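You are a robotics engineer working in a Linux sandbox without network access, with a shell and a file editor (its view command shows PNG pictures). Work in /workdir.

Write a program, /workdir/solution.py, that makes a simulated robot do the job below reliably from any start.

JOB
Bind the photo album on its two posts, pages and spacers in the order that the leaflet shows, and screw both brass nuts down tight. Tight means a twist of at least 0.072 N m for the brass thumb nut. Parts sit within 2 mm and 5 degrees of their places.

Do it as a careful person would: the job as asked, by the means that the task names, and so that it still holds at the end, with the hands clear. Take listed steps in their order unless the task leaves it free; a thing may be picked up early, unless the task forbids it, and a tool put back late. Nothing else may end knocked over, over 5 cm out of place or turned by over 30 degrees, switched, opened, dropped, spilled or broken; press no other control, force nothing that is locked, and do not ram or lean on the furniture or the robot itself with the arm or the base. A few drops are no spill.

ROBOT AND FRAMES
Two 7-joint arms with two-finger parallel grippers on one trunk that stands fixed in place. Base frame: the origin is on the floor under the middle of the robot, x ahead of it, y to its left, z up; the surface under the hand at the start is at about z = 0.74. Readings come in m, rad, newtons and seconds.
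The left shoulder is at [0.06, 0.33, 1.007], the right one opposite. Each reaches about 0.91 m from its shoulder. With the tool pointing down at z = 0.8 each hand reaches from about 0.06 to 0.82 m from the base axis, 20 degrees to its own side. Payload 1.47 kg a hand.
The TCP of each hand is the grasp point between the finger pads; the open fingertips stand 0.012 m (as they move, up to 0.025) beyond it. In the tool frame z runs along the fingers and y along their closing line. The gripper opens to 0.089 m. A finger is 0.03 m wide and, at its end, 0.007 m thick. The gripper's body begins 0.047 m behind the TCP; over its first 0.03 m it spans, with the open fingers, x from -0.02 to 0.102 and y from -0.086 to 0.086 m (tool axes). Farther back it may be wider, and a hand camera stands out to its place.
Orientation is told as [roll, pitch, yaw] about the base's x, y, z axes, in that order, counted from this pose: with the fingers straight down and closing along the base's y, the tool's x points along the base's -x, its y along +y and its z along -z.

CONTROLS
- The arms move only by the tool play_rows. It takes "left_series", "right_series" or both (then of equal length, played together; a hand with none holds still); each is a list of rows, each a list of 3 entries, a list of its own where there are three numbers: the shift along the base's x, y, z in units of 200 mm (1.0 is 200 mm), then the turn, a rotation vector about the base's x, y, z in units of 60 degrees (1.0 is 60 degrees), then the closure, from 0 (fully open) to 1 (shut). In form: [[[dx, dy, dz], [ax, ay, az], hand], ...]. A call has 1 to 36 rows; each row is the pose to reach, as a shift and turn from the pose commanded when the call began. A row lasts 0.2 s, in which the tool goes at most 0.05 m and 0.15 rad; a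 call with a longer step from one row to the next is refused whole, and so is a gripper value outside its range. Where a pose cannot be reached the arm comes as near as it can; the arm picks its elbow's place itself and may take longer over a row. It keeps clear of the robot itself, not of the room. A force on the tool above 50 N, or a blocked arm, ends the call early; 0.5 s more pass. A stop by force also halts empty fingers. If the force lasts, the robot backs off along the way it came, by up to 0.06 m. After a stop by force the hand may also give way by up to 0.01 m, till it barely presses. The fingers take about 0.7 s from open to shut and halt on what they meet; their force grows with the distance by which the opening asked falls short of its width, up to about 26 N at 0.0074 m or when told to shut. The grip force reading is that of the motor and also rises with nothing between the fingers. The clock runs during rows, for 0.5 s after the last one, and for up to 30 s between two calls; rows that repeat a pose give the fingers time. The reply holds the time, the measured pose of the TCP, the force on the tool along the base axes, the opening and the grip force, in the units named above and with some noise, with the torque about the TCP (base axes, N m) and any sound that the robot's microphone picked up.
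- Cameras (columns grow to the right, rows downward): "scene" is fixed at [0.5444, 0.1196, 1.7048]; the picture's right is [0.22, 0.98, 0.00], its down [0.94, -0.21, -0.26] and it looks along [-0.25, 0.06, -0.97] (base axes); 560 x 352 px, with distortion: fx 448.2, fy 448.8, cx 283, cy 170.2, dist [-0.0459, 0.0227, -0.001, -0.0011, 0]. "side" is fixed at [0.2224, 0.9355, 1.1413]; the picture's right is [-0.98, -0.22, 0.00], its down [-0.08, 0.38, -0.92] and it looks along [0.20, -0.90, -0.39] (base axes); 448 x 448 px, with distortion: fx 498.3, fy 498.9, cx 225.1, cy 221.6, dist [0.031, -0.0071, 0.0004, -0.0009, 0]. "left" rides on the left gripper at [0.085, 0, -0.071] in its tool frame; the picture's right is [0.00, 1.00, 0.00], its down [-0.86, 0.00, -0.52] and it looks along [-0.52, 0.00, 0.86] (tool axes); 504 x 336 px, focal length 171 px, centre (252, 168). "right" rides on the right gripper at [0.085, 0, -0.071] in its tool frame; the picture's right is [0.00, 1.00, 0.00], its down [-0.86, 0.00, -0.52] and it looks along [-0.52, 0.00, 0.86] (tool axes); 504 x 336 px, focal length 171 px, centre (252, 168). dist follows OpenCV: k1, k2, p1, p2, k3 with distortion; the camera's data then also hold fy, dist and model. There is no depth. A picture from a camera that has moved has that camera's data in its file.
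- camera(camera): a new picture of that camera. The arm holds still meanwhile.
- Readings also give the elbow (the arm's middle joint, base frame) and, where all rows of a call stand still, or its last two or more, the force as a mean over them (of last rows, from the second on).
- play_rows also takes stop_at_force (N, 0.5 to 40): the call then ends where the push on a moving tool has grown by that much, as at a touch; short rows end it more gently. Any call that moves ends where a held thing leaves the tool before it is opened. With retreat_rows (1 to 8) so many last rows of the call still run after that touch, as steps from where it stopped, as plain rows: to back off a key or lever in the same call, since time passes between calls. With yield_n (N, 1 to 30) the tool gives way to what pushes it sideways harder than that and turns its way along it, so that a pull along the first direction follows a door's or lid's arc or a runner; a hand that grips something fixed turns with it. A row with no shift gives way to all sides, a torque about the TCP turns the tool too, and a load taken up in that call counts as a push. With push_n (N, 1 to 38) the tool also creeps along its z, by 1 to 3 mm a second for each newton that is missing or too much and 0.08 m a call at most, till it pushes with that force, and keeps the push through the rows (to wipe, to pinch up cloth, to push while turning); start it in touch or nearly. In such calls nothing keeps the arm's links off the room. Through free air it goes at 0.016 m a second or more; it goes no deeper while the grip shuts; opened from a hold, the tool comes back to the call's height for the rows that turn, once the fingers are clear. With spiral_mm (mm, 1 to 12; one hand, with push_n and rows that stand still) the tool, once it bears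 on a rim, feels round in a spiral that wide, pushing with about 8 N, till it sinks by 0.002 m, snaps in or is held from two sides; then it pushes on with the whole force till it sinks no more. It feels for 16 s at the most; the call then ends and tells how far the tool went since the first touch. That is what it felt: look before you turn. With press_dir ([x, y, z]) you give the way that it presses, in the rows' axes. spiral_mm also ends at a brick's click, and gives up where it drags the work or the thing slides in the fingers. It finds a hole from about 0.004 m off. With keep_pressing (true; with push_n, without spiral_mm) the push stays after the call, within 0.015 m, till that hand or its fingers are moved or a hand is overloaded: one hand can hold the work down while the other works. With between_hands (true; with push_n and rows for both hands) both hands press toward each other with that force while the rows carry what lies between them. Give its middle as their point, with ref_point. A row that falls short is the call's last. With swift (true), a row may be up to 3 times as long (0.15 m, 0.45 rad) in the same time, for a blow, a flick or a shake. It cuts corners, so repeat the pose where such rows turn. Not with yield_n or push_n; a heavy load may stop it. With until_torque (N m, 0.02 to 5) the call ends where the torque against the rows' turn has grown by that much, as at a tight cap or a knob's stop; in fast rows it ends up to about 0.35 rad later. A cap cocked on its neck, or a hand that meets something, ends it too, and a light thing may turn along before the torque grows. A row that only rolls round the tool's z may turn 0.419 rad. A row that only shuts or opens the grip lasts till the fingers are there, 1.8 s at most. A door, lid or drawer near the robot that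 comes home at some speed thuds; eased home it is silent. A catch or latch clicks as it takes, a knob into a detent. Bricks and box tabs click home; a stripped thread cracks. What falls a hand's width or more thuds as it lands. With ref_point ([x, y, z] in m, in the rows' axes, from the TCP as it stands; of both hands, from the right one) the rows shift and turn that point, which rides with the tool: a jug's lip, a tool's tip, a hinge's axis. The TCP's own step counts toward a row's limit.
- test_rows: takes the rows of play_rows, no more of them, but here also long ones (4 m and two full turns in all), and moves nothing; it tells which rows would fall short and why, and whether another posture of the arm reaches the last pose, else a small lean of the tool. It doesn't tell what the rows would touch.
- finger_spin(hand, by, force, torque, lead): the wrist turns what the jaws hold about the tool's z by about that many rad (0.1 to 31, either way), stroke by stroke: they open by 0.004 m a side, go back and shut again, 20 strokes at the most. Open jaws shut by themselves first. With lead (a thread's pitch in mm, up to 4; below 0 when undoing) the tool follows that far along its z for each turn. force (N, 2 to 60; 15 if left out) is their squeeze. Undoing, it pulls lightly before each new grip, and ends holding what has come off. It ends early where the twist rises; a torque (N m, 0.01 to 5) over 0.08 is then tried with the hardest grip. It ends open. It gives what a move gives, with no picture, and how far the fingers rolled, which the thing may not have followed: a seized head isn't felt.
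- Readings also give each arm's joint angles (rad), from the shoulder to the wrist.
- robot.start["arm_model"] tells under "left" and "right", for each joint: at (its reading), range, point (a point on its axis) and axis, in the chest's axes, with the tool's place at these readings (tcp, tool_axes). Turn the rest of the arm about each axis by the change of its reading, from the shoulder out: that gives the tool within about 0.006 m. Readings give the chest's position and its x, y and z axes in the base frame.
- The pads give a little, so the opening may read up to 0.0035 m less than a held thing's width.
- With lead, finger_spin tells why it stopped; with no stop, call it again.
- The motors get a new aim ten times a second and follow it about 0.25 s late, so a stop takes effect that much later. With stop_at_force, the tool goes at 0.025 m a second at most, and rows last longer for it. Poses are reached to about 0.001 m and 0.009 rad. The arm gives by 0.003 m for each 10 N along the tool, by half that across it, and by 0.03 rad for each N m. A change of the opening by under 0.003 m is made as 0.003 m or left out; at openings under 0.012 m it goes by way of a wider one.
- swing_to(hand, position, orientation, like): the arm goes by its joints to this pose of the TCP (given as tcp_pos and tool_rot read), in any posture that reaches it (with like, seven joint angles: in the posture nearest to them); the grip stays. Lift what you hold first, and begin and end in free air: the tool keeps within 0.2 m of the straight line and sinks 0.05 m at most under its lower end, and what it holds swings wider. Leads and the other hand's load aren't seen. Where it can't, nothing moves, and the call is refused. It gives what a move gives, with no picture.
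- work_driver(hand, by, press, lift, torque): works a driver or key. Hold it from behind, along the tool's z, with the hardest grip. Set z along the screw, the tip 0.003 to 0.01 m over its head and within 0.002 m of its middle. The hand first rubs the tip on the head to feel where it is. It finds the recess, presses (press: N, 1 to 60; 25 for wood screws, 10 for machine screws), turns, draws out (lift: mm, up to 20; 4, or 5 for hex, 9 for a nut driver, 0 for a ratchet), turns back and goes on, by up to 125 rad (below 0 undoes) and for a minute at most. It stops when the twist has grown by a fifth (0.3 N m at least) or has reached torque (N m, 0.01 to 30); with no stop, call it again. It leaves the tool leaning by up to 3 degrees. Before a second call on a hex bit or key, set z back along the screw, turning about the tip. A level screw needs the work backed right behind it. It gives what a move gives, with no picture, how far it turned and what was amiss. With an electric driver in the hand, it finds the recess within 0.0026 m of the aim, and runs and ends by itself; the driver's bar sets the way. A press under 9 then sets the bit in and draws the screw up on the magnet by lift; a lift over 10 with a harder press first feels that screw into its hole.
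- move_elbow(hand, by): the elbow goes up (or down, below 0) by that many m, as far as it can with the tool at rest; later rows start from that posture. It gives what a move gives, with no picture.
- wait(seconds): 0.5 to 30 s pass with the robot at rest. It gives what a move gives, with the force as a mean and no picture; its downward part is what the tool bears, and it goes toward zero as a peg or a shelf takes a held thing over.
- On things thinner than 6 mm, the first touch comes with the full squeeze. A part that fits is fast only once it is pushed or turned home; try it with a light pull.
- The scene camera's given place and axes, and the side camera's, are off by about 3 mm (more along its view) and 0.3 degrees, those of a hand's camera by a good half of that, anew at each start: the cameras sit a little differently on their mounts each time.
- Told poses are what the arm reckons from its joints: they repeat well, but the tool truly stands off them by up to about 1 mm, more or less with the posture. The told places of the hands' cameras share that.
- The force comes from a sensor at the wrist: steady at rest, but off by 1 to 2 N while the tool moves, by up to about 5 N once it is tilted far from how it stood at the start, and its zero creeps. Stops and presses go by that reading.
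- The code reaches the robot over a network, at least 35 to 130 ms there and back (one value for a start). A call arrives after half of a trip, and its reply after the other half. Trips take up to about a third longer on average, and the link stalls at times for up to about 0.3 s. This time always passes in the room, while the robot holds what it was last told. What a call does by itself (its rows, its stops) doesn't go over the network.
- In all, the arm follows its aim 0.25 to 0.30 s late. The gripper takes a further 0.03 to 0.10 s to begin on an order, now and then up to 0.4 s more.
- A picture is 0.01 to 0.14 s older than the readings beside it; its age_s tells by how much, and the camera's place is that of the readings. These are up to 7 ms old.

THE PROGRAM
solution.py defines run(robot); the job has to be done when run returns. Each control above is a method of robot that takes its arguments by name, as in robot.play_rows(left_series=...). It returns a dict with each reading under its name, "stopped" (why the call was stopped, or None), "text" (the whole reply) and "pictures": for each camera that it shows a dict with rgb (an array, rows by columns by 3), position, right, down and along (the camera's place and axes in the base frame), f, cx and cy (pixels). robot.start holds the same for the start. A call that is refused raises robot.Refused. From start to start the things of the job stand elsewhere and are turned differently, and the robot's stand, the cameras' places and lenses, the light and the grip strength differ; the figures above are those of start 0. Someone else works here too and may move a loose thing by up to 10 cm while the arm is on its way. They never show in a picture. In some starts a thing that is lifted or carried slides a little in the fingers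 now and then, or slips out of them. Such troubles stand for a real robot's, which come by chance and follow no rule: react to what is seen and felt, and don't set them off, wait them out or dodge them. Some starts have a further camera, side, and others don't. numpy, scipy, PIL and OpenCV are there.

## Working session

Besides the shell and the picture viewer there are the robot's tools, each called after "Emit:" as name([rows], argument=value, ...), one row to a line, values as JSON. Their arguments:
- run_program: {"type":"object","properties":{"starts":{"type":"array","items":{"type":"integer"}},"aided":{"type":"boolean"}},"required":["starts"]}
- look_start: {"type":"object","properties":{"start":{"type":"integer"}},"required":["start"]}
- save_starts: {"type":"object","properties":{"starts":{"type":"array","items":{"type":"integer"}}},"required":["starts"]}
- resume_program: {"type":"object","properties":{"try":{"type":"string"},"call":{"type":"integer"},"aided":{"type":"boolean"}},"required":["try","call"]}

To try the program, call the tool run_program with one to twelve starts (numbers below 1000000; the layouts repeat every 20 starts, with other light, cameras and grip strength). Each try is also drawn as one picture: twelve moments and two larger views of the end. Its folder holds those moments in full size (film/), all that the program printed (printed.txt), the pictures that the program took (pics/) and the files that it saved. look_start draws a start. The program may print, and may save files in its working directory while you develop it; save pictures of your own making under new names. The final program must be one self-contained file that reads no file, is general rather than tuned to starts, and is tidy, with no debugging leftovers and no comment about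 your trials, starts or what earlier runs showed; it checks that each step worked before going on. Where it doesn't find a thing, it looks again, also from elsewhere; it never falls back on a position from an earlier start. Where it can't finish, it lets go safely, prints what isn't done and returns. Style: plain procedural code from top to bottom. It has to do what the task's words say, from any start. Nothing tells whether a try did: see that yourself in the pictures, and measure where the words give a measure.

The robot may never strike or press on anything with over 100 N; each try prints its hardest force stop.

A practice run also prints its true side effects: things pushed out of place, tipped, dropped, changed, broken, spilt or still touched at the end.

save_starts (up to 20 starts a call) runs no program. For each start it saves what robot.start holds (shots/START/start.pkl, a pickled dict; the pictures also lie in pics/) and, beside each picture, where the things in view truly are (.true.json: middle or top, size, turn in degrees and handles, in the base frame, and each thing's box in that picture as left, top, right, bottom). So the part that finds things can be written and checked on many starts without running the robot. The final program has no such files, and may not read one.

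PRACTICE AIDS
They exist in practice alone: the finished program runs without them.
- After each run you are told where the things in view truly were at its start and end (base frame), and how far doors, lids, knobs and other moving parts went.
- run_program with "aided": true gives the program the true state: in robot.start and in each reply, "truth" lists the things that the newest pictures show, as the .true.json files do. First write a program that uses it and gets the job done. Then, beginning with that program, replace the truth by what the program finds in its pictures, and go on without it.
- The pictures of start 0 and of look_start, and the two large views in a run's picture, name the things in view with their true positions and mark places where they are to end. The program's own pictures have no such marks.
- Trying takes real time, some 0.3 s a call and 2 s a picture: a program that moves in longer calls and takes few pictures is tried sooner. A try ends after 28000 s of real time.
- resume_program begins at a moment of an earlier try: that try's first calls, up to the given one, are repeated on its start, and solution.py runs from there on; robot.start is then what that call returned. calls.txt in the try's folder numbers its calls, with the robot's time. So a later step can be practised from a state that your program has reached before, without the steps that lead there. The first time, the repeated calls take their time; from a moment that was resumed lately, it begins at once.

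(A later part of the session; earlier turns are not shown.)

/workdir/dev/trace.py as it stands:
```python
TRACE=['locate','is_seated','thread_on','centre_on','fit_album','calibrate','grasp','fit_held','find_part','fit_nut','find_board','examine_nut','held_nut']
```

View /workdir/tmp/a.png

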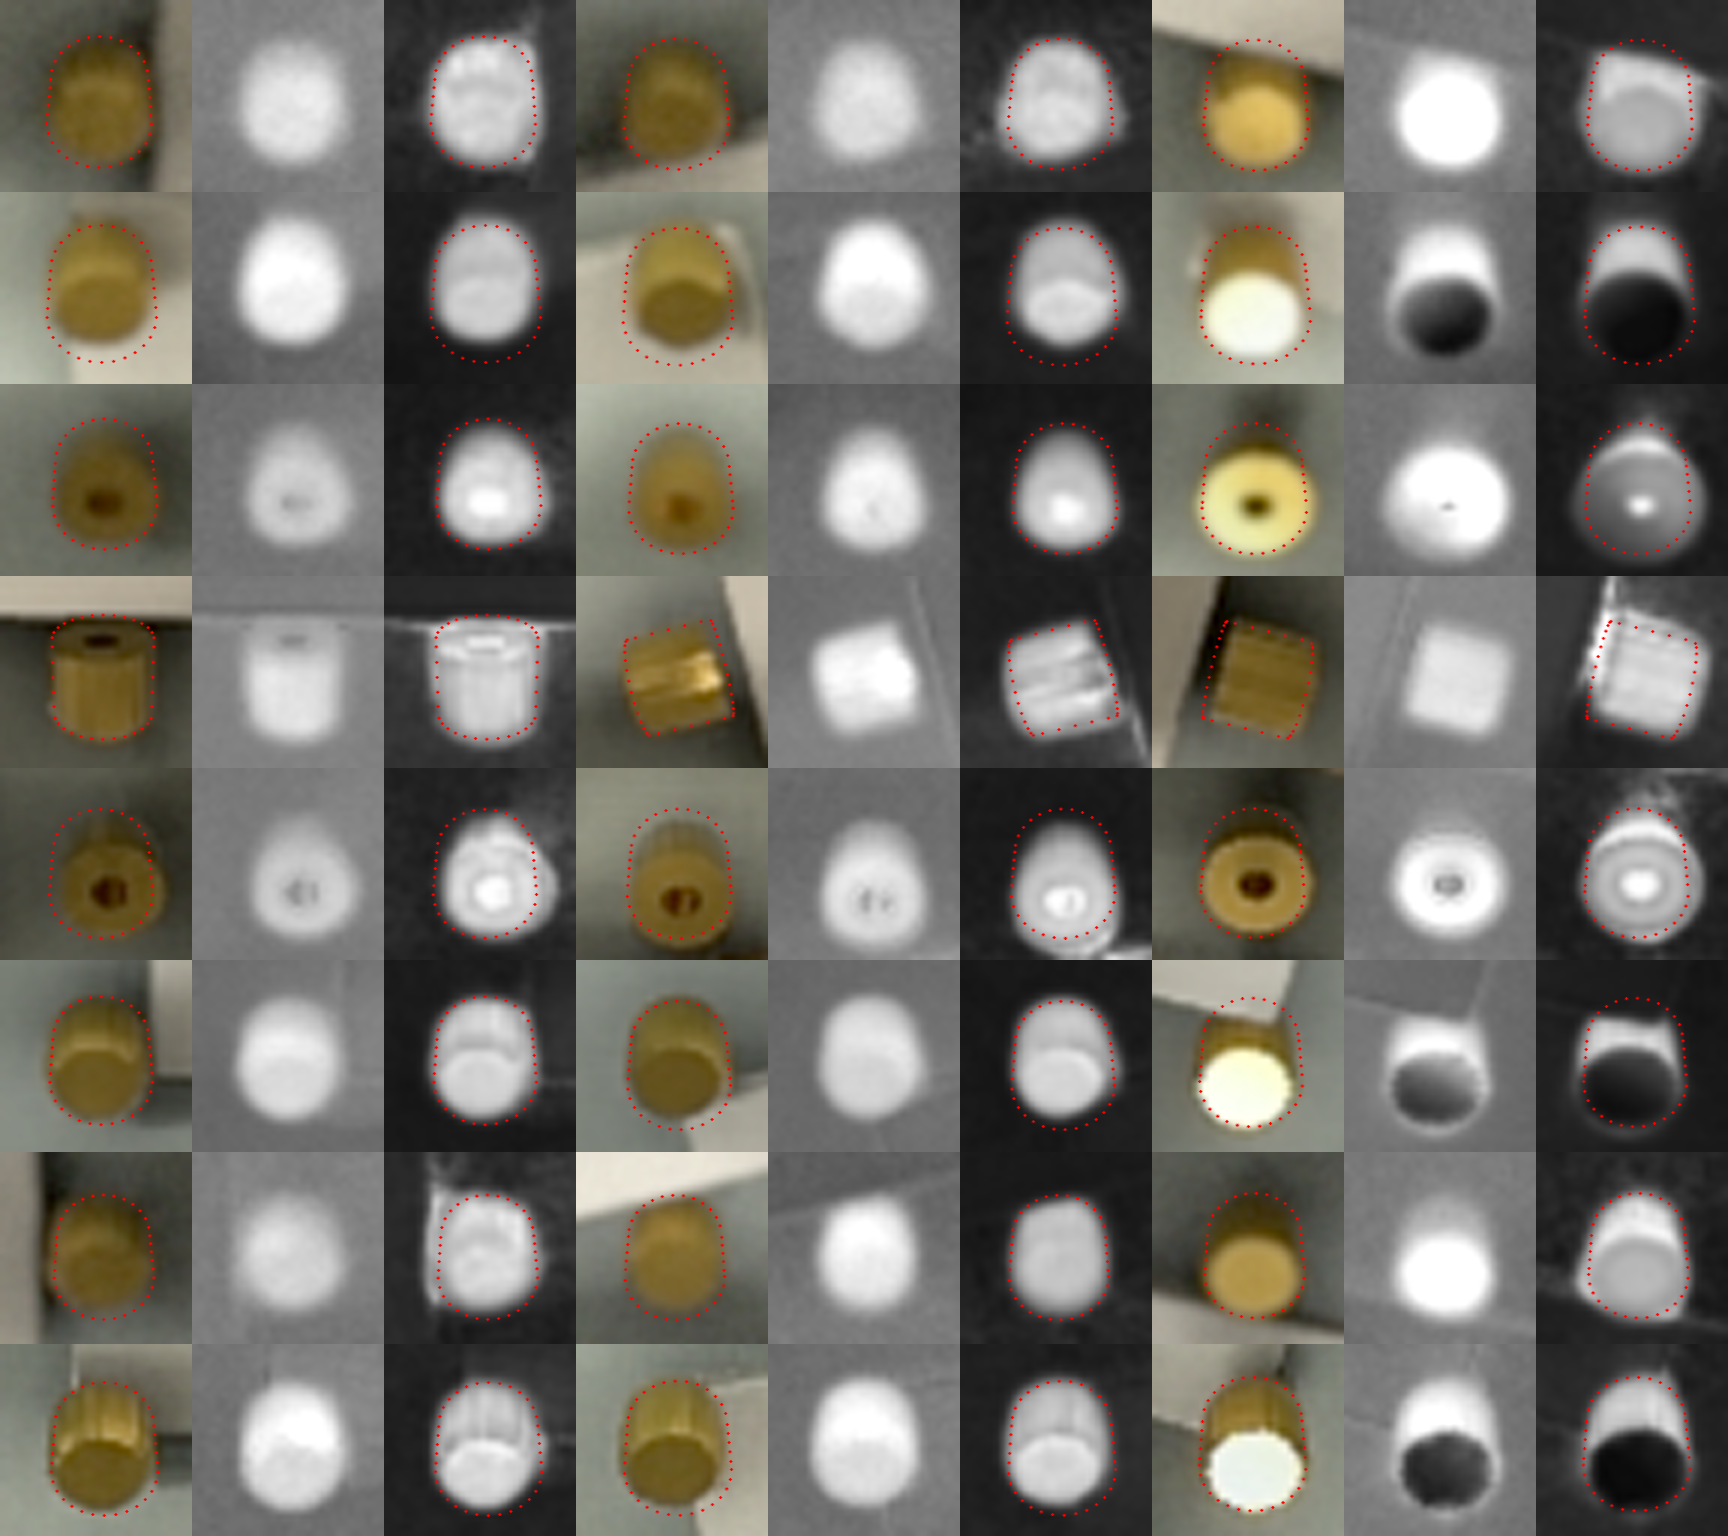

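```bash
cd /workdir; ls; ls src dev tmp | head -120; cat build.sh; cat src/a_head.py src/b_arm.py
```

```text
__pycache__
build.sh
dev
pics
runs
shots
solution.py
src
start0
tmp
dev:
base.py
e1.py
e2.py
e3.py
e3b.py
e4.py
e4b.py
e5.py
e5b.py
ehead.py
geo.py
kin.py
off.py
sheet.py
tail.py
trace.py

src:
a_head.py
b_arm.py
c_see.py
d_find.py
e_stack.py
f_nutsee.py

tmp:
a.png
b.png
b1.py
b2.py
b3.py
cal.py
col.py
fing.py
ik1.py
k.py
mont.py
n1.py
n2.py
n3.py
n4.py
o.py
scene0.png
scene1.png
scene2.png
scene3.png
t1.py
tr.py
w.py
z.py
#!/bin/bash
# usage: build.sh [final | extra dev file]
cd /workdir
if [ "$1" = final ]; then cat src/[a-z]_*.py > solution.py
else ( cat src/[a-z]_*.py; [ -n "$1" ] && cat $1; cat dev/trace.py dev/tail.py ) > solution.py; fi
python3 -m py_compile solution.py && wc -l solution.py
"""Bind the photo album: thread pages, spacers and cover on the two posts, then screw both nuts down."""
import cv2
import numpy as np
from scipy.ndimage import gaussian_filter1d
from scipy.spatial.transform import Rotation

MM = 0.001
PI = np.pi
HANDS = ("left", "right")
SIDE = {"left": 1, "right": -1}
UP = np.array([0.0, 0.0, 1.0])

# Heights in the base frame (m).
TABLE = 0.740
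BOARD = TABLE + 8 * MM
RIBS = TABLE + 15.8 * MM
TRAVEL = TABLE + 0.085

# Sizes (mm). A flat part's frame lies midway between its holes or posts, on the plate's underside,
# with x towards the spine and z up.
PAGES = ("blue", "red", "orange", "green")
ORDER = ("blue", "spacer", "red", "spacer", "orange", "spacer", "green", "cover")
TAB = {"blue": 21, "red": 7, "orange": -7, "green": -21}
PLATE = {
    "page": dict(x=(-105, 11), half=28, thick=2.4, under=0, grip=-12),
    "spacer": dict(x=(-11, 11), half=28, thick=3, under=0, grip=0),
    "cover": dict(x=(-105, 11), half=28, thick=4, under=3, grip=-12),
    "back": dict(x=(-107, 13), half=30, thick=5.6, under=0, grip=0),
}
POST_Y, POST_RADIUS, POST_TOP, HOLE_RADIUS = 18, 2.35, 40, 3
NUT_RADIUS, NUT_HEIGHT = 7.5, 13
BOARD_HALF = (140, 125)
FULL_GAP = 88.9

# Hue, its tolerance (degrees) and the range of saturation, after white balance.
COLOURS = {
    "teal": (185, 13, 0.20, 0.70),
    "blue": (208, 12, 0.25, 0.70),
    "red": (7, 13, 0.40, 0.90),
    "orange": (32, 13, 0.48, 0.90),
    "green": (101, 20, 0.27, 0.60),
    "tan": (37, 10, 0.25, 0.50),
    "pink": (348, 16, 0.30, 0.80),
    "brass": (44, 12, 0.54, 1.10),
    "cream": (50, 38, -1.0, 0.30),
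    "plain": (0, 999, -1.0, 0.21),
}

# What the program knows: the robot, its last readings, the commanded poses and the things seen.
state = {}


class Failed(Exception):
    """A step that could not be done."""


# ---------------------------------------------------------------- geometry

def wrap(angle):
    return (angle + PI) % (2 * PI) - PI


def rotation(vector):
    return Rotation.from_rotvec(vector).as_matrix()


def frame(position, axes=np.eye(3)):
    pose = np.eye(4)
    pose[:3, :3], pose[:3, 3] = axes, position
    return pose


def flat(position, yaw):
    return frame(position, rotation(yaw * UP))


def blend(a, b, share):
    turn = Rotation.from_matrix(b[:3, :3] @ a[:3, :3].T).as_rotvec()
    return frame(a[:3, 3] + share * (b[:3, 3] - a[:3, 3]), rotation(share * turn) @ a[:3, :3])


def place_of(pose, millimetres):
    """Points given in mm in a thing's frame, in m in the base frame."""
    return np.asarray(millimetres, float) * MM @ pose[:3, :3].T + pose[:3, 3]


def yaw_of(pose):
    return np.arctan2(-pose[0, 1], pose[1, 1])


def lean_of(pose):
    return np.arccos(np.clip(abs(pose[2, 2]), 0, 1))


def apart(a, b):
    """Horizontal distance between two places."""
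    return np.hypot(a[0] - b[0], a[1] - b[1])


def kind_of(part):
    return "page" if part in PAGES else part


def colour_of(part):
    return {"spacer": "tan", "cover": "teal", "back": "teal"}.get(part, part)


# ---------------------------------------------------------------- arms

def tool(position, yaw, tilt=0.0):
    """A tool pose: fingers down, turned by yaw, and leaning by tilt so that its camera rises."""
    return frame(position, Rotation.from_euler("yz", [tilt, yaw]).as_matrix() @ np.diag([-1.0, 1.0, -1.0]))


def finger_length(gap):
    """How far (mm) the fingertips stand beyond the TCP at an opening (mm)."""
    return np.sqrt(55 ** 2 - (gap / 2 - 9) ** 2) - 29.8


def read(reply):
    state["now"] = {**state["now"], **reply}
    return reply


def measured(hand):
    now = state["now"]
    axes = Rotation.from_euler("xyz", now[hand + "_tool_rot"]).as_matrix() @ np.diag([-1.0, 1.0, -1.0])
    return frame(now[hand + "_tcp_pos"], axes)


def opening(hand):
    return state["now"][hand + "_width"] / MM


def shoulder(hand):
    return np.array(state["model"][hand]["point"][0]) + state["now"]["chest position"]


def reach(hand, position):
    return apart(shoulder(hand), position)


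def bearing(hand, position):
    """The angle by which the arm has to swing inward to point at a place."""
    offset = position - shoulder(hand)
    return -SIDE[hand] * np.arctan2(offset[1], offset[0])


def wrist_angle(hand, pose):
    """The last joint's angle at a pose, with the elbow straight above the arm."""
    return wrap(bearing(hand, pose[:3, 3]) - PI + SIDE[hand] * yaw_of(pose))


def forward(hand, joints):
    """The tool's pose, and each joint's point and axis."""
    model = state["model"][hand]
    link, points, axes = frame(state["now"]["chest position"]), [], []
    for point, axis, angle in zip(np.array(model["point"]), np.array(model["axis"]), joints - model["at"]):
        axis = axis / np.linalg.norm(axis)
        points.append(place_of(link, point / MM))
        axes.append(link[:3, :3] @ axis)
        turn = rotation(axis * angle)
        link = link @ frame(point - turn @ point, turn)
    return link @ frame(model["tcp"], np.array(model["tool_axes"]).T), np.array(points), np.array(axes)


def posture(hand, pose):
    """Joint angles that reach a pose with the elbow up, away from the wall; None if there are none."""
    joints = np.array([bearing(hand, pose[:3, 3]), 0.3, 0, 1.8, 0, 1.0, wrist_angle(hand, pose)])
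    free = [0, 1, 3, 4, 5, 6]
    for _ in range(60):
        at, points, axes = forward(hand, joints)
        turn = Rotation.from_matrix(pose[:3, :3] @ at[:3, :3].T).as_rotvec()
        error = np.r_[pose[:3, 3] - at[:3, 3], 0.3 * turn]
        if np.linalg.norm(error) < 0.3 * MM:
            return joints
        jacobian = np.vstack([np.cross(axes, at[:3, 3] - points).T, 0.3 * axes.T])[:, free]
        step = jacobian.T @ np.linalg.solve(jacobian @ jacobian.T + 1e-4 * np.eye(6), error)
        joints[free] += step / max(1, np.abs(step).max() / 0.4)
    return None


def margin(hand, pose):
    """How far (rad) the arm is from its joints' ends and from being stretched straight at a pose."""
    joints = posture(hand, pose)
    if joints is None:
        return -1.0
    low, high = np.array(state["model"][hand]["range"]).T
    return min((joints - low).min(), (high - joints).min(), joints[3] - 0.6)


def swing(hand, pose):
    """Go through free air to a pose, in the posture with the elbow up."""
    joints = posture(hand, pose)
    if joints is None:
        raise Failed("a pose is out of the %s arm's reach" % hand)
    angles = Rotation.from_matrix(pose[:3, :3] @ np.diag([-1.0, 1.0, -1.0])).as_euler("xyz")
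    reply = read(state["robot"].swing_to(hand=hand, position=pose[:3, 3].tolist(), orientation=angles.tolist(),
                                         like=joints.tolist()))
    state["aim"][hand] = measured(hand) if reply["stopped"] else pose


def play(hand, poses, **options):
    """Play rows through the given tool poses. Tells whether they ended at a touch that was asked for.

    Rows count from the commanded pose, which is not told, so it is tracked and drawn towards the readings.
    """
    start, closure = state["aim"][hand], float(np.clip(1 - state["gap"][hand] / FULL_GAP, 0, 1))
    rows = [[((pose[:3, 3] - start[:3, 3]) / 0.2).tolist(),
             (Rotation.from_matrix(pose[:3, :3] @ start[:3, :3].T).as_rotvec() / (PI / 3)).tolist(), closure]
            for pose in poses]
    stopped = read(state["robot"].play_rows(**{hand + "_series": rows}, **options))["stopped"]
    way, at = poses[-1][:3, 3] - start[:3, 3], measured(hand)
    if stopped and "row's line" in stopped and np.linalg.norm(way) > 0.1 * MM:
        share = (at[:3, 3] - start[:3, 3]) @ way / (way @ way)
        state["aim"][hand] = frame(start[:3, 3] + share * way, start[:3, :3])
        return True
    if stopped or np.linalg.norm(at[:3, 3] - poses[-1][:3, 3]) > 8 * MM:
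        state["aim"][hand] = at
        raise Failed(stopped or "the %s arm fell short" % hand)
    state["aim"][hand] = blend(poses[-1], at, 0.35 * (np.linalg.norm(way) > 2 * MM))
    return False


def move(hand, goal, step=30, **options):
    """Move straight to a pose by step mm a row, turning the way that the wrist's range allows."""
    start = state["aim"][hand]
    shift = goal[:3, 3] - start[:3, 3]
    wrist = state["now"][hand + "_joint angles"][6] + bearing(hand, goal[:3, 3]) - bearing(hand, start[:3, 3])
    spin = wrap(yaw_of(goal) - yaw_of(start))
    if abs(wrist + SIDE[hand] * spin) > PI and abs(spin) > 0.3:
        spin -= 2 * PI * np.sign(spin)
    bend = Rotation.from_matrix(rotation(-spin * UP) @ goal[:3, :3] @ start[:3, :3].T).as_rotvec()
    count = int(max(np.linalg.norm(shift) / (step * MM), np.hypot(spin, np.linalg.norm(bend)) / 0.14)) + 1
    poses = [frame(start[:3, 3] + share * shift, rotation(share * spin * UP) @ rotation(share * bend) @ start[:3, :3])
             for share in np.arange(1, count + 1) / count]
    batch = 20 if abs(spin) > 2.8 else 32
    return any(play(hand, poses[first:first + batch] + [goal] * (first + batch >= count), **options)
               for first in range(0, count, batch))


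def at_height(pose, z):
    return frame([pose[0, 3], pose[1, 3], z], pose[:3, :3])


def rise(hand, z=TRAVEL, step=20):
    if state["aim"][hand][2, 3] < z - MM:
        move(hand, at_height(state["aim"][hand], z), step=step)


def lower(hand, z, step, force=3.0):
    """Go straight down, gently. Tells whether something was touched."""
    return move(hand, at_height(state["aim"][hand], z), step=step, stop_at_force=force)


def set_gap(hand, gap):
    """Open or shut the fingers to a gap (mm) and return the opening reached."""
    state["gap"][hand] = gap
    play(hand, [state["aim"][hand]] * 3)
    return opening(hand)


def park(hand):
    """Take a hand up and out of the other one's way."""
    rise(hand)
    goal = tool([0.40, 0.50 if hand == "left" else -0.30, TABLE + 0.17], PI)
    if np.linalg.norm(goal - state["aim"][hand]) > 0.01:
        move(hand, goal, step=45)


def make_room(hand, position):
    other = HANDS[1 - HANDS.index(hand)]
    if apart(state["aim"][other][:3, 3], position) < 0.38:
        park(other)


def travel(hand, goal):
    """Take an empty hand over everything on the table to a pose, and open it."""
    make_room(hand, goal[:3, 3])
    rise(hand)
    state["gap"][hand] = FULL_GAP
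    above = at_height(goal, max(goal[2, 3], TRAVEL))
    move(hand, above, step=45)
    if abs(state["now"][hand + "_joint angles"][2]) > 0.5:
        rise(hand, TRAVEL + 0.05)
        swing(hand, state["aim"][hand])
    if state["aim"][hand][2, 3] > goal[2, 3] + 2 * MM:
        move(hand, goal)


def carry(hand, goal, height, step=25):
    """Take a held thing up to a height of the tool, across, and down to a pose."""
    rise(hand, height, step=10)
    make_room(hand, goal[:3, 3])
    move(hand, at_height(goal, max(height, goal[2, 3])), step=step)
    if goal[2, 3] < height - MM:
        move(hand, goal, step=10)


def grasp(hand, goal, width, slack=10, floor=None):
    """Come down with the fingers slack mm wider than a thing, and shut them on it at the goal pose.

    Where the fingertips are to end at a floor, they feel for it first.
    """
    growth = (finger_length(width) - finger_length(width + slack)) * MM
    state["gap"][hand] = width + slack
    move(hand, at_height(goal, state["aim"][hand][2, 3]))
    move(hand, at_height(goal, goal[2, 3] + 0.012), step=15)
    touched = lower(hand, goal[2, 3] - (growth + 2 * MM) * bool(floor), 2)
    z = measured(hand)[2, 3] + growth + 0.6 * MM if touched else goal[2, 3]
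    if z > goal[2, 3] + 3 * MM:
        raise Failed("the fingers came down on something")
    if touched or floor:
        move(hand, at_height(goal, z))
    set_gap(hand, width + 3)
    if abs(set_gap(hand, width - 8) - width + 1) > 3:
        raise Failed("the fingers missed what they were to take")


def let_go(hand, slack=10):
    set_gap(hand, min(opening(hand) + slack, FULL_GAP))
    rise(hand, max(TRAVEL, state["aim"][hand][2, 3] + 0.02), step=12)


def nearer_hand(position):
    """The hand for which a place lies best: not stretched out, and not folded up."""
    return min(HANDS, key=lambda hand: abs(reach(hand, position) - 0.42))
```

```bash
cd /workdir; cat src/c_see.py src/d_find.py
```

```text
# ---------------------------------------------------------------- pictures

def project(pic, points):
    offset = np.asarray(points, float) - pic["position"]
    depth = np.maximum(offset @ pic["along"], 1e-3)
    x, y = np.clip(offset @ pic["right"] / depth, -4, 4), np.clip(offset @ pic["down"] / depth, -4, 4)
    if "dist" in pic:
        k1, k2, p1, p2, k3 = pic["dist"]
        r = x * x + y * y
        gain = 1 + k1 * r + k2 * r ** 2 + k3 * r ** 3
        x, y = x * gain + 2 * p1 * x * y + p2 * (r + 2 * x * x), y * gain + p1 * (r + 2 * y * y) + 2 * p2 * x * y
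    return np.stack([pic["f"] * x + pic["cx"] - 0.5, pic.get("fy", pic["f"]) * y + pic["cy"] - 0.5], -1)


def sample(image, pixels, method=cv2.INTER_LINEAR):
    """An image's values at a two-dimensional array of pixel places; zero outside it."""
    pixels = np.float32(pixels)
    return cv2.remap(image, pixels[..., 0], pixels[..., 1], method)


def grid(centre, half, z, cell):
    """A level grid of points about a centre; rows run along y and columns along x."""
    x, y = (centre[k] + np.arange(-half[k], half[k], cell) for k in (0, 1))
    return np.stack(np.broadcast_arrays(x[None, :], y[:, None], z), -1)


def free_view(pic, pose, gap):
    """A mask of the pixels of a hand's picture that its own gripper does not hide."""
    mask = np.ones(pic["rgb"].shape[:2], np.float32)
    mask[292:] = 0
    tip, inner = finger_length(gap), gap / 2
    for side in (1, -1):
        for near, far in (((inner - 0.3, inner + 9, tip), (inner - 0.3, inner + 15, tip - 36)),
                          ((inner - 2, inner + 22, tip - 28), (20, 75, -45))):
            corners = [(x, side * y, z) for *ys, z in (near, far) for y in ys for x in (-16, 17)]
            cv2.fillConvexPoly(mask, cv2.convexHull(np.int32(np.round(project(pic, place_of(pose, corners))))), 0)
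    return cv2.erode(mask, np.ones((3, 3)))


def white_balance(pic):
    """Gains that give the table, the commonest pale surface in the work area, its grey-green."""
    colours = sample(pic["image"], project(pic, grid((0.48, 0.1), (0.16, 0.6), TABLE, 5 * MM))).reshape(-1, 3)
    pale = (colours.min(1) > 45) & (colours.max(1) < 245) & (np.ptp(colours, axis=1) < 0.3 * colours.max(1))
    colours = colours[pale]
    if len(colours) < 100:
        return np.ones(3)
    greenness = colours[:, 1] / colours[:, 0]
    table = np.median(colours[greenness > np.median(greenness)], 0)
    return table.mean() / table * [0.985, 1.06, 0.955]


def prepare(camera, reply):
    """A reply's picture with its camera's place corrected, a mask of the free view, and hue and saturation."""
    pic = dict(reply["pictures"][camera], camera=camera, like={})
    pic["image"] = np.float32(pic["rgb"])
    pic["free"] = np.ones(pic["rgb"].shape[:2], np.float32)
    if camera in HANDS:
        pic["tool"] = measured(camera)
        pic["position"] = pic["position"] + pic["tool"][:3, :3] @ state["mount"].get(camera, np.zeros(3))
        pic["free"] = free_view(pic, pic["tool"], opening(camera))
    if camera not in state["balance"]:
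        state["balance"][camera] = white_balance(pic)
    balanced = cv2.GaussianBlur(pic["image"], (0, 0), 0.6) * np.float32(state["balance"][camera] / 255)
    pic["hsv"] = cv2.cvtColor(balanced, cv2.COLOR_RGB2HSV)
    return pic


def look(camera):
    return prepare(camera, read(state["robot"].camera(camera=camera)))


def likeness(pic, colour):
    """For each pixel, from 0 to 1, how well it matches one of the COLOURS."""
    if colour not in pic["like"]:
        hue, saturation, value = np.moveaxis(pic["hsv"], 2, 0)
        middle, spread, low, high = COLOURS[colour]
        terms = (2 - np.abs((hue - middle + 180) % 360 - 180) / spread * 1.5, (saturation - low) / 0.08 + 0.5,
                 (high - saturation) / 0.08 + 0.5, (value - 0.04) / 0.05)
        overexposed = np.clip((value - 0.86) / 0.06, 0, 1) * (saturation < high) * (colour == "cream")
        pic["like"][colour] = np.float32(np.maximum(np.prod(np.clip(terms, 0, 1), 0), overexposed))
    return pic["like"][colour]


# ---------------------------------------------------------------- finding things roughly: templates

def template(part):
    """Patches (colour, x range, y range, weight) in a part's frame; a perfect match scores about 1."""
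    plate, colour = PLATE[kind_of(part)], colour_of(part)
    (tail, head), half = plate["x"], plate["half"]
    if part in PAGES:
        tail = -22
    patches = [(colour, tail + 1, head - 1, 1 - half, half - 1, 0.7 if part in PAGES else 1.0),
               (colour, head + 1.5, head + 6, -half, half, -0.25),
               (colour, tail, head, half + 1.5, half + 6, -0.25), (colour, tail, head, -half - 6, -half - 1.5, -0.25)]
    if part in PAGES:
        return patches + [(colour, -114, -106, TAB[part] - 5, TAB[part] + 5, 0.2), ("plain", -99, -27, -22, 22, -0.25),
                          ("plain", -26, -22.5, -25, 25, 0.15), ("plain", -100, -26, 23, 26, 0.05),
                          ("plain", -100, -26, -26, -23, 0.05)]
    patches.append((colour, tail - 6, tail - 1.5, -half, half, -0.25))
    if part == "cover":
        patches += [("pink", -50, -38, -7, 7, 0.2), ("teal", -84, -72, -19, 19, -0.4)]
    if part == "back":
        patches += [("pink", -60, -34, -7, 7, -0.6), ("plain", -84, -10, -19, 19, -1.0)]
    return patches


def match(pic, patches, points, yaws):
    """The best score, and its yaw, of a template laid at each point of a grid."""
    cell = (points[0, 1, 0] - points[0, 0, 0]) / MM
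    pixels = project(pic, points)
    free = sample(pic["free"], pixels)
    size = int(np.hypot(np.abs([p[1:3] for p in patches]).max(), np.abs([p[3:5] for p in patches]).max()) / cell) + 1
    steps = np.arange(-size, size + 1) * cell
    layers = {name: sample(likeness(pic, name), pixels) * free for name in {p[0] for p in patches}}
    scores = np.zeros((len(yaws),) + free.shape, np.float32)
    for score, yaw in zip(scores, yaws):
        x = steps[None, :] * np.cos(yaw) + steps[:, None] * np.sin(yaw)
        y = steps[:, None] * np.cos(yaw) - steps[None, :] * np.sin(yaw)
        for name, values in layers.items():
            kernel = np.zeros(x.shape, np.float32)
            for _, x0, x1, y0, y1, weight in (p for p in patches if p[0] == name):
                inside = (np.clip(np.minimum(x - x0, x1 - x) / cell + 0.5, 0, 1)
                          * np.clip(np.minimum(y - y0, y1 - y) / cell + 0.5, 0, 1))
                kernel += weight * inside / inside.sum()
            score += cv2.filter2D(values, -1, kernel, borderType=cv2.BORDER_CONSTANT)
    return scores.max(0), np.asarray(yaws)[scores.argmax(0)]


def search(pic, part, z, centre=(0.48, 0.1), half=(0.3, 0.56), cell=2.5 * MM, yaws=None):
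    """The likeliest poses of a part that lies at height z, each with its score, the best first."""
    if yaws is None:
        yaws = np.radians(np.arange(-90, 90, 7.5) if part in ("spacer", "back") else np.arange(-180, 180, 7.5))
    points = grid(centre, half, z + PLATE[kind_of(part)]["thick"] * MM, cell)
    score, yaw = match(pic, template(part), points, yaws)
    found = []
    while len(found) < 5 and score.max() > 0.35:
        best = np.unravel_index(score.argmax(), score.shape)
        found.append((float(score[best]), flat([*points[best][:2], z], yaw[best])))
        score[np.linalg.norm(points - points[best], axis=2) < 0.022] = 0
    return found


# ---------------------------------------------------------------- finding things exactly: edges

def line(a, b, outward, count):
    """Edge samples along a line: rows of point (mm), direction and outward direction."""
    a, b = np.array(a, float), np.array(b, float)
    points = a + (b - a) * (np.arange(count)[:, None] + 0.5) / count
    return np.hstack([points, np.tile(np.r_[(b - a) / np.linalg.norm(b - a), outward], (count, 1))])


def arc(centre, radius, angles):
    outward = np.stack([np.cos(angles), np.sin(angles), 0 * angles], 1)
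    return np.hstack([centre + radius * outward, np.cross(UP, outward), outward])


def plate_edges(part, eye):
    """The outline of a part's plain plate as seen from eye (mm, in its frame)."""
    plate = PLATE[kind_of(part)]
    (tail, head), half, top = plate["x"], plate["half"], plate["thick"]
    z = -plate["under"] if eye[0] > head else top
    edges = [line((head, 4 - half, z), (head, half - 4, z), (1, 0, 0), 20)]
    if part in PAGES:
        tail = -23
    else:
        z = 0 if eye[0] < tail else top
        edges.append(line((tail, 4 - half, z), (tail, half - 4, z), (-1, 0, 0), 16))
    for side in (1, -1):
        z = 0 if side * eye[1] > half else top
        edges.append(line((tail + 3, side * half, z), (head - 3, side * half, z), (0, side, 0), 8 + (head - tail) // 6))
    return np.vstack(edges)


def hole_edges(part):
    top = PLATE[kind_of(part)]["thick"]
    return np.vstack([arc((0, side * POST_Y, top), HOLE_RADIUS, np.arange(12) * PI / 6) for side in (1, -1)])


def post_edges(eye, bottom):
    """The outlines of both posts, from a height (mm) up to their tips."""
    edges = []
    for side in (1, -1):
        centre = np.array([0, side * POST_Y, 0])
        facing = np.arctan2(eye[1] - centre[1], eye[0] - centre[0])
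        for outward in (np.array([-np.sin(facing), np.cos(facing), 0]) * way for way in (1, -1)):
            foot = centre + POST_RADIUS * outward
            edges.append(line(foot + bottom * UP, foot + (POST_TOP - 1) * UP, outward, 8))
        edges.append(arc(centre + (POST_TOP - 1) * UP, POST_RADIUS, facing + PI + np.linspace(-1.1, 1.1, 5)))
    return np.vstack(edges)


def find_edges(pic, pose, edges, span, colour):
    """Search span pixels across each edge: for where a colour ends, or without one for the sharpest change.

    Returns the pixel found, the edge's normal in the picture, and whether it is in view and was found.
    """
    pixels = project(pic, place_of(pose, edges[:, :3]))
    along = project(pic, place_of(pose, edges[:, :3] + 0.1 * edges[:, 3:6])) - pixels
    normal = along[:, ::-1] * [1, -1] / (np.linalg.norm(along, axis=1, keepdims=True) + 1e-9)
    outward = project(pic, place_of(pose, edges[:, :3] + 0.1 * edges[:, 6:9])) - pixels
    normal *= np.where((normal * outward).sum(1) < 0, -1, 1)[:, None]
    steps = np.arange(-span - 2, span + 2.01, 0.25)
    path = pixels[:, None] + normal[:, None] * steps[None, :, None]
    if colour:
        slope = -gaussian_filter1d(sample(likeness(pic, colour), path), 4, axis=1, order=1, mode="nearest") * 30
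    else:
        slope = gaussian_filter1d(sample(pic["image"], path, cv2.INTER_CUBIC), 2.5, axis=1, order=1, mode="nearest")
        slope = np.linalg.norm(slope, axis=2)
    peak = (slope * (1 - 0.3 * (steps / span) ** 2))[:, 8:-8].argmax(1) + 8
    before, top, after = (slope[np.arange(len(peak)), peak + k] for k in (-1, 0, 1))
    offset = steps[peak] + 0.25 * np.clip((before - after) / (2 * (before - 2 * top + after) - 1e-9), -2, 2)
    seen = sample(pic["free"], path[:, [len(steps) // 2 - 6, len(steps) // 2 + 6]]).min(1) > 0.99
    return pixels + normal * offset[:, None], normal, seen, seen & (top > 1.0) & (peak > 8) & (peak < len(steps) - 9)


def fit(pics, pose, edges_from, spread, spans, colour=None):
    """Move a pose till the edges that edges_from(eye) lists lie on those in the pictures.

    spread tells how far it may be off: x, y, z in mm and three turns in degrees, in its own frame.
    Returns the pose and the share of the edges in view that agree with it.
    """
    def moved(change):
        return pose @ frame(change[:3] * MM, rotation(np.radians(change[3:])))

    def misses(change):
        return np.concatenate([((project(pic, place_of(moved(change), edges[:, :3])) - pixel) * normal).sum(1)[found]
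                               for pic, edges, (pixel, normal, _, found) in views])

    change, prior = np.zeros(6), 1 / np.square(np.maximum(spread, 1e-3))
    for span in spans:
        views = []
        for pic in pics:
            edges = edges_from(place_of(np.linalg.inv(moved(change)), pic["position"] / MM) / MM)
            views.append((pic, edges, find_edges(pic, moved(change), edges, span, colour)))
        for _ in range(3):
            miss = misses(change)
            jacobian = np.stack([(misses(change + 0.01 * axis) - miss) / 0.01 for axis in np.eye(6)], 1)
            weighted = jacobian.T / (1 + (miss / (0.25 * span)) ** 2)
            change -= np.linalg.solve(weighted @ jacobian + np.diag(prior), weighted @ miss + prior * change)
    seen = sum(view[2][2].sum() for view in views)
    return moved(change), (np.abs(misses(change)) < 0.9).sum() / max(seen, 0.5 * sum(len(view[1]) for view in views))


def calibrate(hand, pic):
    """Find how the camera sits on its mount from where it sees the open fingers."""
    edges = np.vstack([edge for side in (1, -1) for edge in (
        line((14.6, side * 52.3, 9.5), (14.6, side * 52.3, -3), (0, side, 0), 10),
        line((10.6, side * 44.8, 11.05), (-11.8, side * 44.8, 11.05), (0, -side, 0), 14),
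        line((-14.8, side * 44.8, 8), (-14.8, side * 44.8, -17), (0, -side, 0), 12),
        line((14.6, side * 47.3, 11.05), (14.6, side * 51.3, 11.05), (0, 0, 1), 3))])
    nominal = frame(pic["position"], pic["tool"][:3, :3]) @ frame([-0.085, 0, 0.071])
    whole = dict(pic, free=np.ones_like(pic["free"]))
    fingers, share = fit([whole], nominal, lambda eye: edges, (3, 3, 3, 0, 0, 0), (7, 5, 3, 2, 1.5, 1.5))
    if share > 0.75:
        state["mount"][hand] = -(np.linalg.inv(nominal) @ fingers)[:3, 3]
    return share > 0.75


def hide(pic, pose, xs, half, zs):
    """A picture in which what a box covers (mm, in a pose's frame) no longer counts as in view."""
    corners = [(x, y, z) for x in xs for y in (-half, half) for z in zs]
    mask = np.ones_like(pic["free"])
    cv2.fillConvexPoly(mask, cv2.convexHull(np.int32(np.round(project(pic, place_of(pose, corners))))), 0)
    return dict(pic, free=pic["free"] * cv2.erode(mask, np.ones((5, 5))))


def part_edges(part, eye):
    if part == "back":
        return np.vstack([plate_edges(part, eye), post_edges(eye, 12)])
    return np.vstack([plate_edges(part, eye), hole_edges(part)])


def fit_plate(pics, part, pose, spread):
    """A flat part's exact pose from a rough one, and how well the pictures agree."""
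    pose, rough = fit(pics, pose, lambda eye: plate_edges(part, eye), spread, (8, 5, 3), colour_of(part))
    fits = [fit(pics, pose @ frame([shift * MM, 0, 0]), lambda eye: part_edges(part, eye), np.minimum(spread, 2),
                (2.5, 1.5, 1.5)) for shift in (0, -1.5, 1.5)]
    pose, share = max(fits, key=lambda result: result[1])
    return pose, min(share, rough + 0.3)


def fit_held(pic, part, hold, spread):
    """A held part's pose in the tool's frame, and how well the picture agrees. The pads centre and square it."""
    squared = frame([hold[0, 3], 0, hold[2, 3]], rotation([0, np.arcsin(hold[2, 0]) * -1, 0]) @ np.diag([1.0, -1.0, -1.0]))
    fits = [fit([pic], pic["tool"] @ squared @ frame([0, 0, drop * MM], rotation([roll, 0, 0])),
                lambda eye: part_edges(part, eye), (spread, 0.2, 1.5 + spread, 3, 2, 0.3), (4, 2.5, 1.5, 1.5))
            for drop, roll in ((0, 0), (0, 0.07), (0, -0.07), (-2.5, 0), (2.5, 0))]
    pose, share = max(fits, key=lambda result: result[1])
    return np.linalg.inv(pic["tool"]) @ pose, share


def stack_height(parts):
    """The height (mm) of the album with these parts on its back."""
    return sum(PLATE[kind_of(part)]["thick"] + PLATE[kind_of(part)]["under"] for part in ["back", *parts])


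def fit_album(pics, pose):
    """The album's exact pose, from its posts and the back's end, and how well the pictures agree."""
    def edges(eye):
        return np.vstack([post_edges(eye, stack_height(state["stack"]) + 1),
                          line((13, -26, 0), (13, 26, 0), (1, 0, 0), 24)])

    start = flat([pose[0, 3], pose[1, 3], TABLE], yaw_of(pose))
    return max((fit(pics, start @ frame([shift * MM, 0, 0]), edges, (2, 2, 0.5, 0, 0, 3), (4, 2.5, 1.5, 1.5))
                for shift in (0, -1.5, 1.5)), key=lambda result: result[1])


# ---------------------------------------------------------------- looking for the flat parts

def over(pose, x, z=TRAVEL):
    """The tool above a point x mm along a part, closing across it, with its camera on the spine's side."""
    return tool([*place_of(pose, (x, 0, 0))[:2], z], yaw_of(pose) + PI)


def reversed_pose(part, pose):
    return pose @ flat([sum(PLATE[kind_of(part)]["x"]) * MM, 0, 0], PI)


def shows_posts(pic, pose):
    """From 0 to 1, how much brass there is where an album at this pose has the tops of its posts."""
    points = [[(0, side * POST_Y, z) for z in np.linspace(POST_TOP - 6, POST_TOP, 4)] for side in (1, -1)]
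    pixels = project(pic, place_of(flat([*pose[:2, 3], TABLE], yaw_of(pose)), points))
    return sample(cv2.dilate(likeness(pic, "brass"), np.ones((3, 3))), pixels).mean()


def survey(shift=0.0):
    """Pictures of the whole work place, from both hands and from above."""
    for hand, y in (("left", 0.32), ("right", -0.12)):
        rise(hand)
        state["gap"][hand] = FULL_GAP
        swing(hand, tool([0.44 + shift, y, TABLE + 0.24], PI, 0.3))
        set_gap(hand, FULL_GAP)
    state["survey"] = [look(hand) for hand in HANDS] + [look("scene")]


def find_board(pic):
    """The pose of the board below a hand's survey picture, or None."""
    x, y = BOARD_HALF
    patches = [patch for side in (1, -1) for near, far, weight in ((-9, -1, 0.25), (2, 12, -0.25)) for patch in (
        ("cream", *sorted((side * (x + near), side * (x + far))), -y, y, weight),
        ("cream", -x, x, *sorted((side * (y + near), side * (y + far))), weight))]
    points = grid(pic["tool"][:2, 3], (0.4, 0.36), BOARD, 4 * MM)
    score, yaw = match(pic, patches, points, np.radians(np.arange(-30, 31, 2)))
    score[np.abs(points[..., 1] - pic["tool"][1, 3]) > 0.2] = 0
    best = np.unravel_index(score.argmax(), score.shape)
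    edges = np.vstack([edge for side in (1, -1) for edge in (
        line((side * x, -y, 0), (side * x, y, 0), (side, 0, 0), 30),
        line((-x, side * y, 0), (x, side * y, 0), (0, side, 0), 30))])
    pose, share = fit([pic], flat(points[best], yaw[best]), lambda eye: edges, (5, 5, 0, 0, 0, 3), (4, 2.5, 1.5))
    return pose if share > 0.6 and score[best] > 0.15 else None


def candidates(part, z):
    """Rough poses of a part in the survey's pictures, the likeliest first."""
    hits = [(score - 0.15 * (pic["camera"] == "scene"), pose)
            for pic in state["survey"] for score, pose in search(pic, part, z)]
    merged = []
    for score, pose in sorted(hits, key=lambda hit: -hit[0]):
        twin = [entry for entry in merged if apart(entry[1][:3, 3], pose[:3, 3]) < 0.016]
        if twin:
            twin[0][0] += 0.3 * score
        else:
            merged.append([score, pose])
    return [pose for score, pose in sorted(merged, key=lambda entry: -entry[0]) if score > 0.45]


def is_bound(pose):
    return bool(state["stack"]) and apart(pose[:3, 3], state["album"][:3, 3]) < 0.008


def centre_on(hand, part, rough, bound=False):
    """Bring the camera over the holes or posts of a part that is near a rough pose.

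    Returns the picture and the part's pose in it, or None if no such part is in view.
    """
    for _ in range(4):
        travel(hand, over(rough, -60, TRAVEL + 0.015))
        pic = look(hand)
        hits = search(pic, part, rough[2, 3], rough[:3, 3], (0.13, 0.13), 2 * MM)
        hits = [(score - 2 * apart(pose[:3, 3], rough[:3, 3]), pose) for score, hit in hits if score > 0.5
                for pose in ([hit, reversed_pose(part, hit)] if part in ("spacer", "back") else [hit])
                if bound or not (part == "spacer" and is_bound(pose))]
        if not hits:
            return None
        if part == "back":
            pose = max(hits, key=lambda hit: hit[0] + shows_posts(pic, hit[1]))[1]
        else:
            pose = max(hits, key=lambda hit: hit[0] + 0.02 * np.cos(yaw_of(hit[1]) - yaw_of(rough)))[1]
        if apart(pose[:3, 3], rough[:3, 3]) < 0.015 and abs(wrap(yaw_of(pose) - yaw_of(rough))) < 0.25:
            return pic, pose
        rough = pose
    return None


def find_part(hand, part, rough):
    """The exact pose of a loose part, from two close pictures; None if it is not near the rough pose."""
    found = centre_on(hand, part, rough)
    if not found:
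        return None
    above, pose = found
    pose, _ = fit_plate([above], part, pose, (4, 4, 0, 0, 0, 5))
    move(hand, over(pose, -25, TRAVEL - 0.005))
    pics, eye = [above, look(hand)], above["position"]
    starts = [frame(eye + (pose[:3, 3] - eye) * (z - eye[2]) / (pose[2, 3] - eye[2]), pose[:3, :3])
              for z in ((TABLE,) if part == "back" else (RIBS, BOARD, TABLE))]
    pose, share = max((fit_plate(pics, part, start, (3, 3, 2, 1, 1, 4)) for start in starts), key=lambda result: result[1])
    return pose if share > 0.6 else None


def locate(part):
    """Find a loose part exactly. Returns the hand that is over it, and its pose."""
    for shift in (None, 0.0, -0.08, 0.05):
        if shift is not None:
            survey(shift)
        places = [state["lost"].pop(part)] if part in state["lost"] else []
        places += [pose for pose in candidates(part, TABLE if part == "back" else RIBS)
                   if not any(apart(pose[:3, 3], gone[:3, 3]) < 0.015 for gone in state["taken"] if shift is None)
                   and not (part == "spacer" and is_bound(pose))]
        for rough in places[:3]:
            if part == "spacer" and np.cos(yaw_of(rough)) < 0:
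                rough = reversed_pose(part, rough)
            hand = nearer_hand(rough[:3, 3])
            pose = find_part(hand, part, rough)
            if pose is not None:
                return hand, pose
    raise Failed("it was not found")
```

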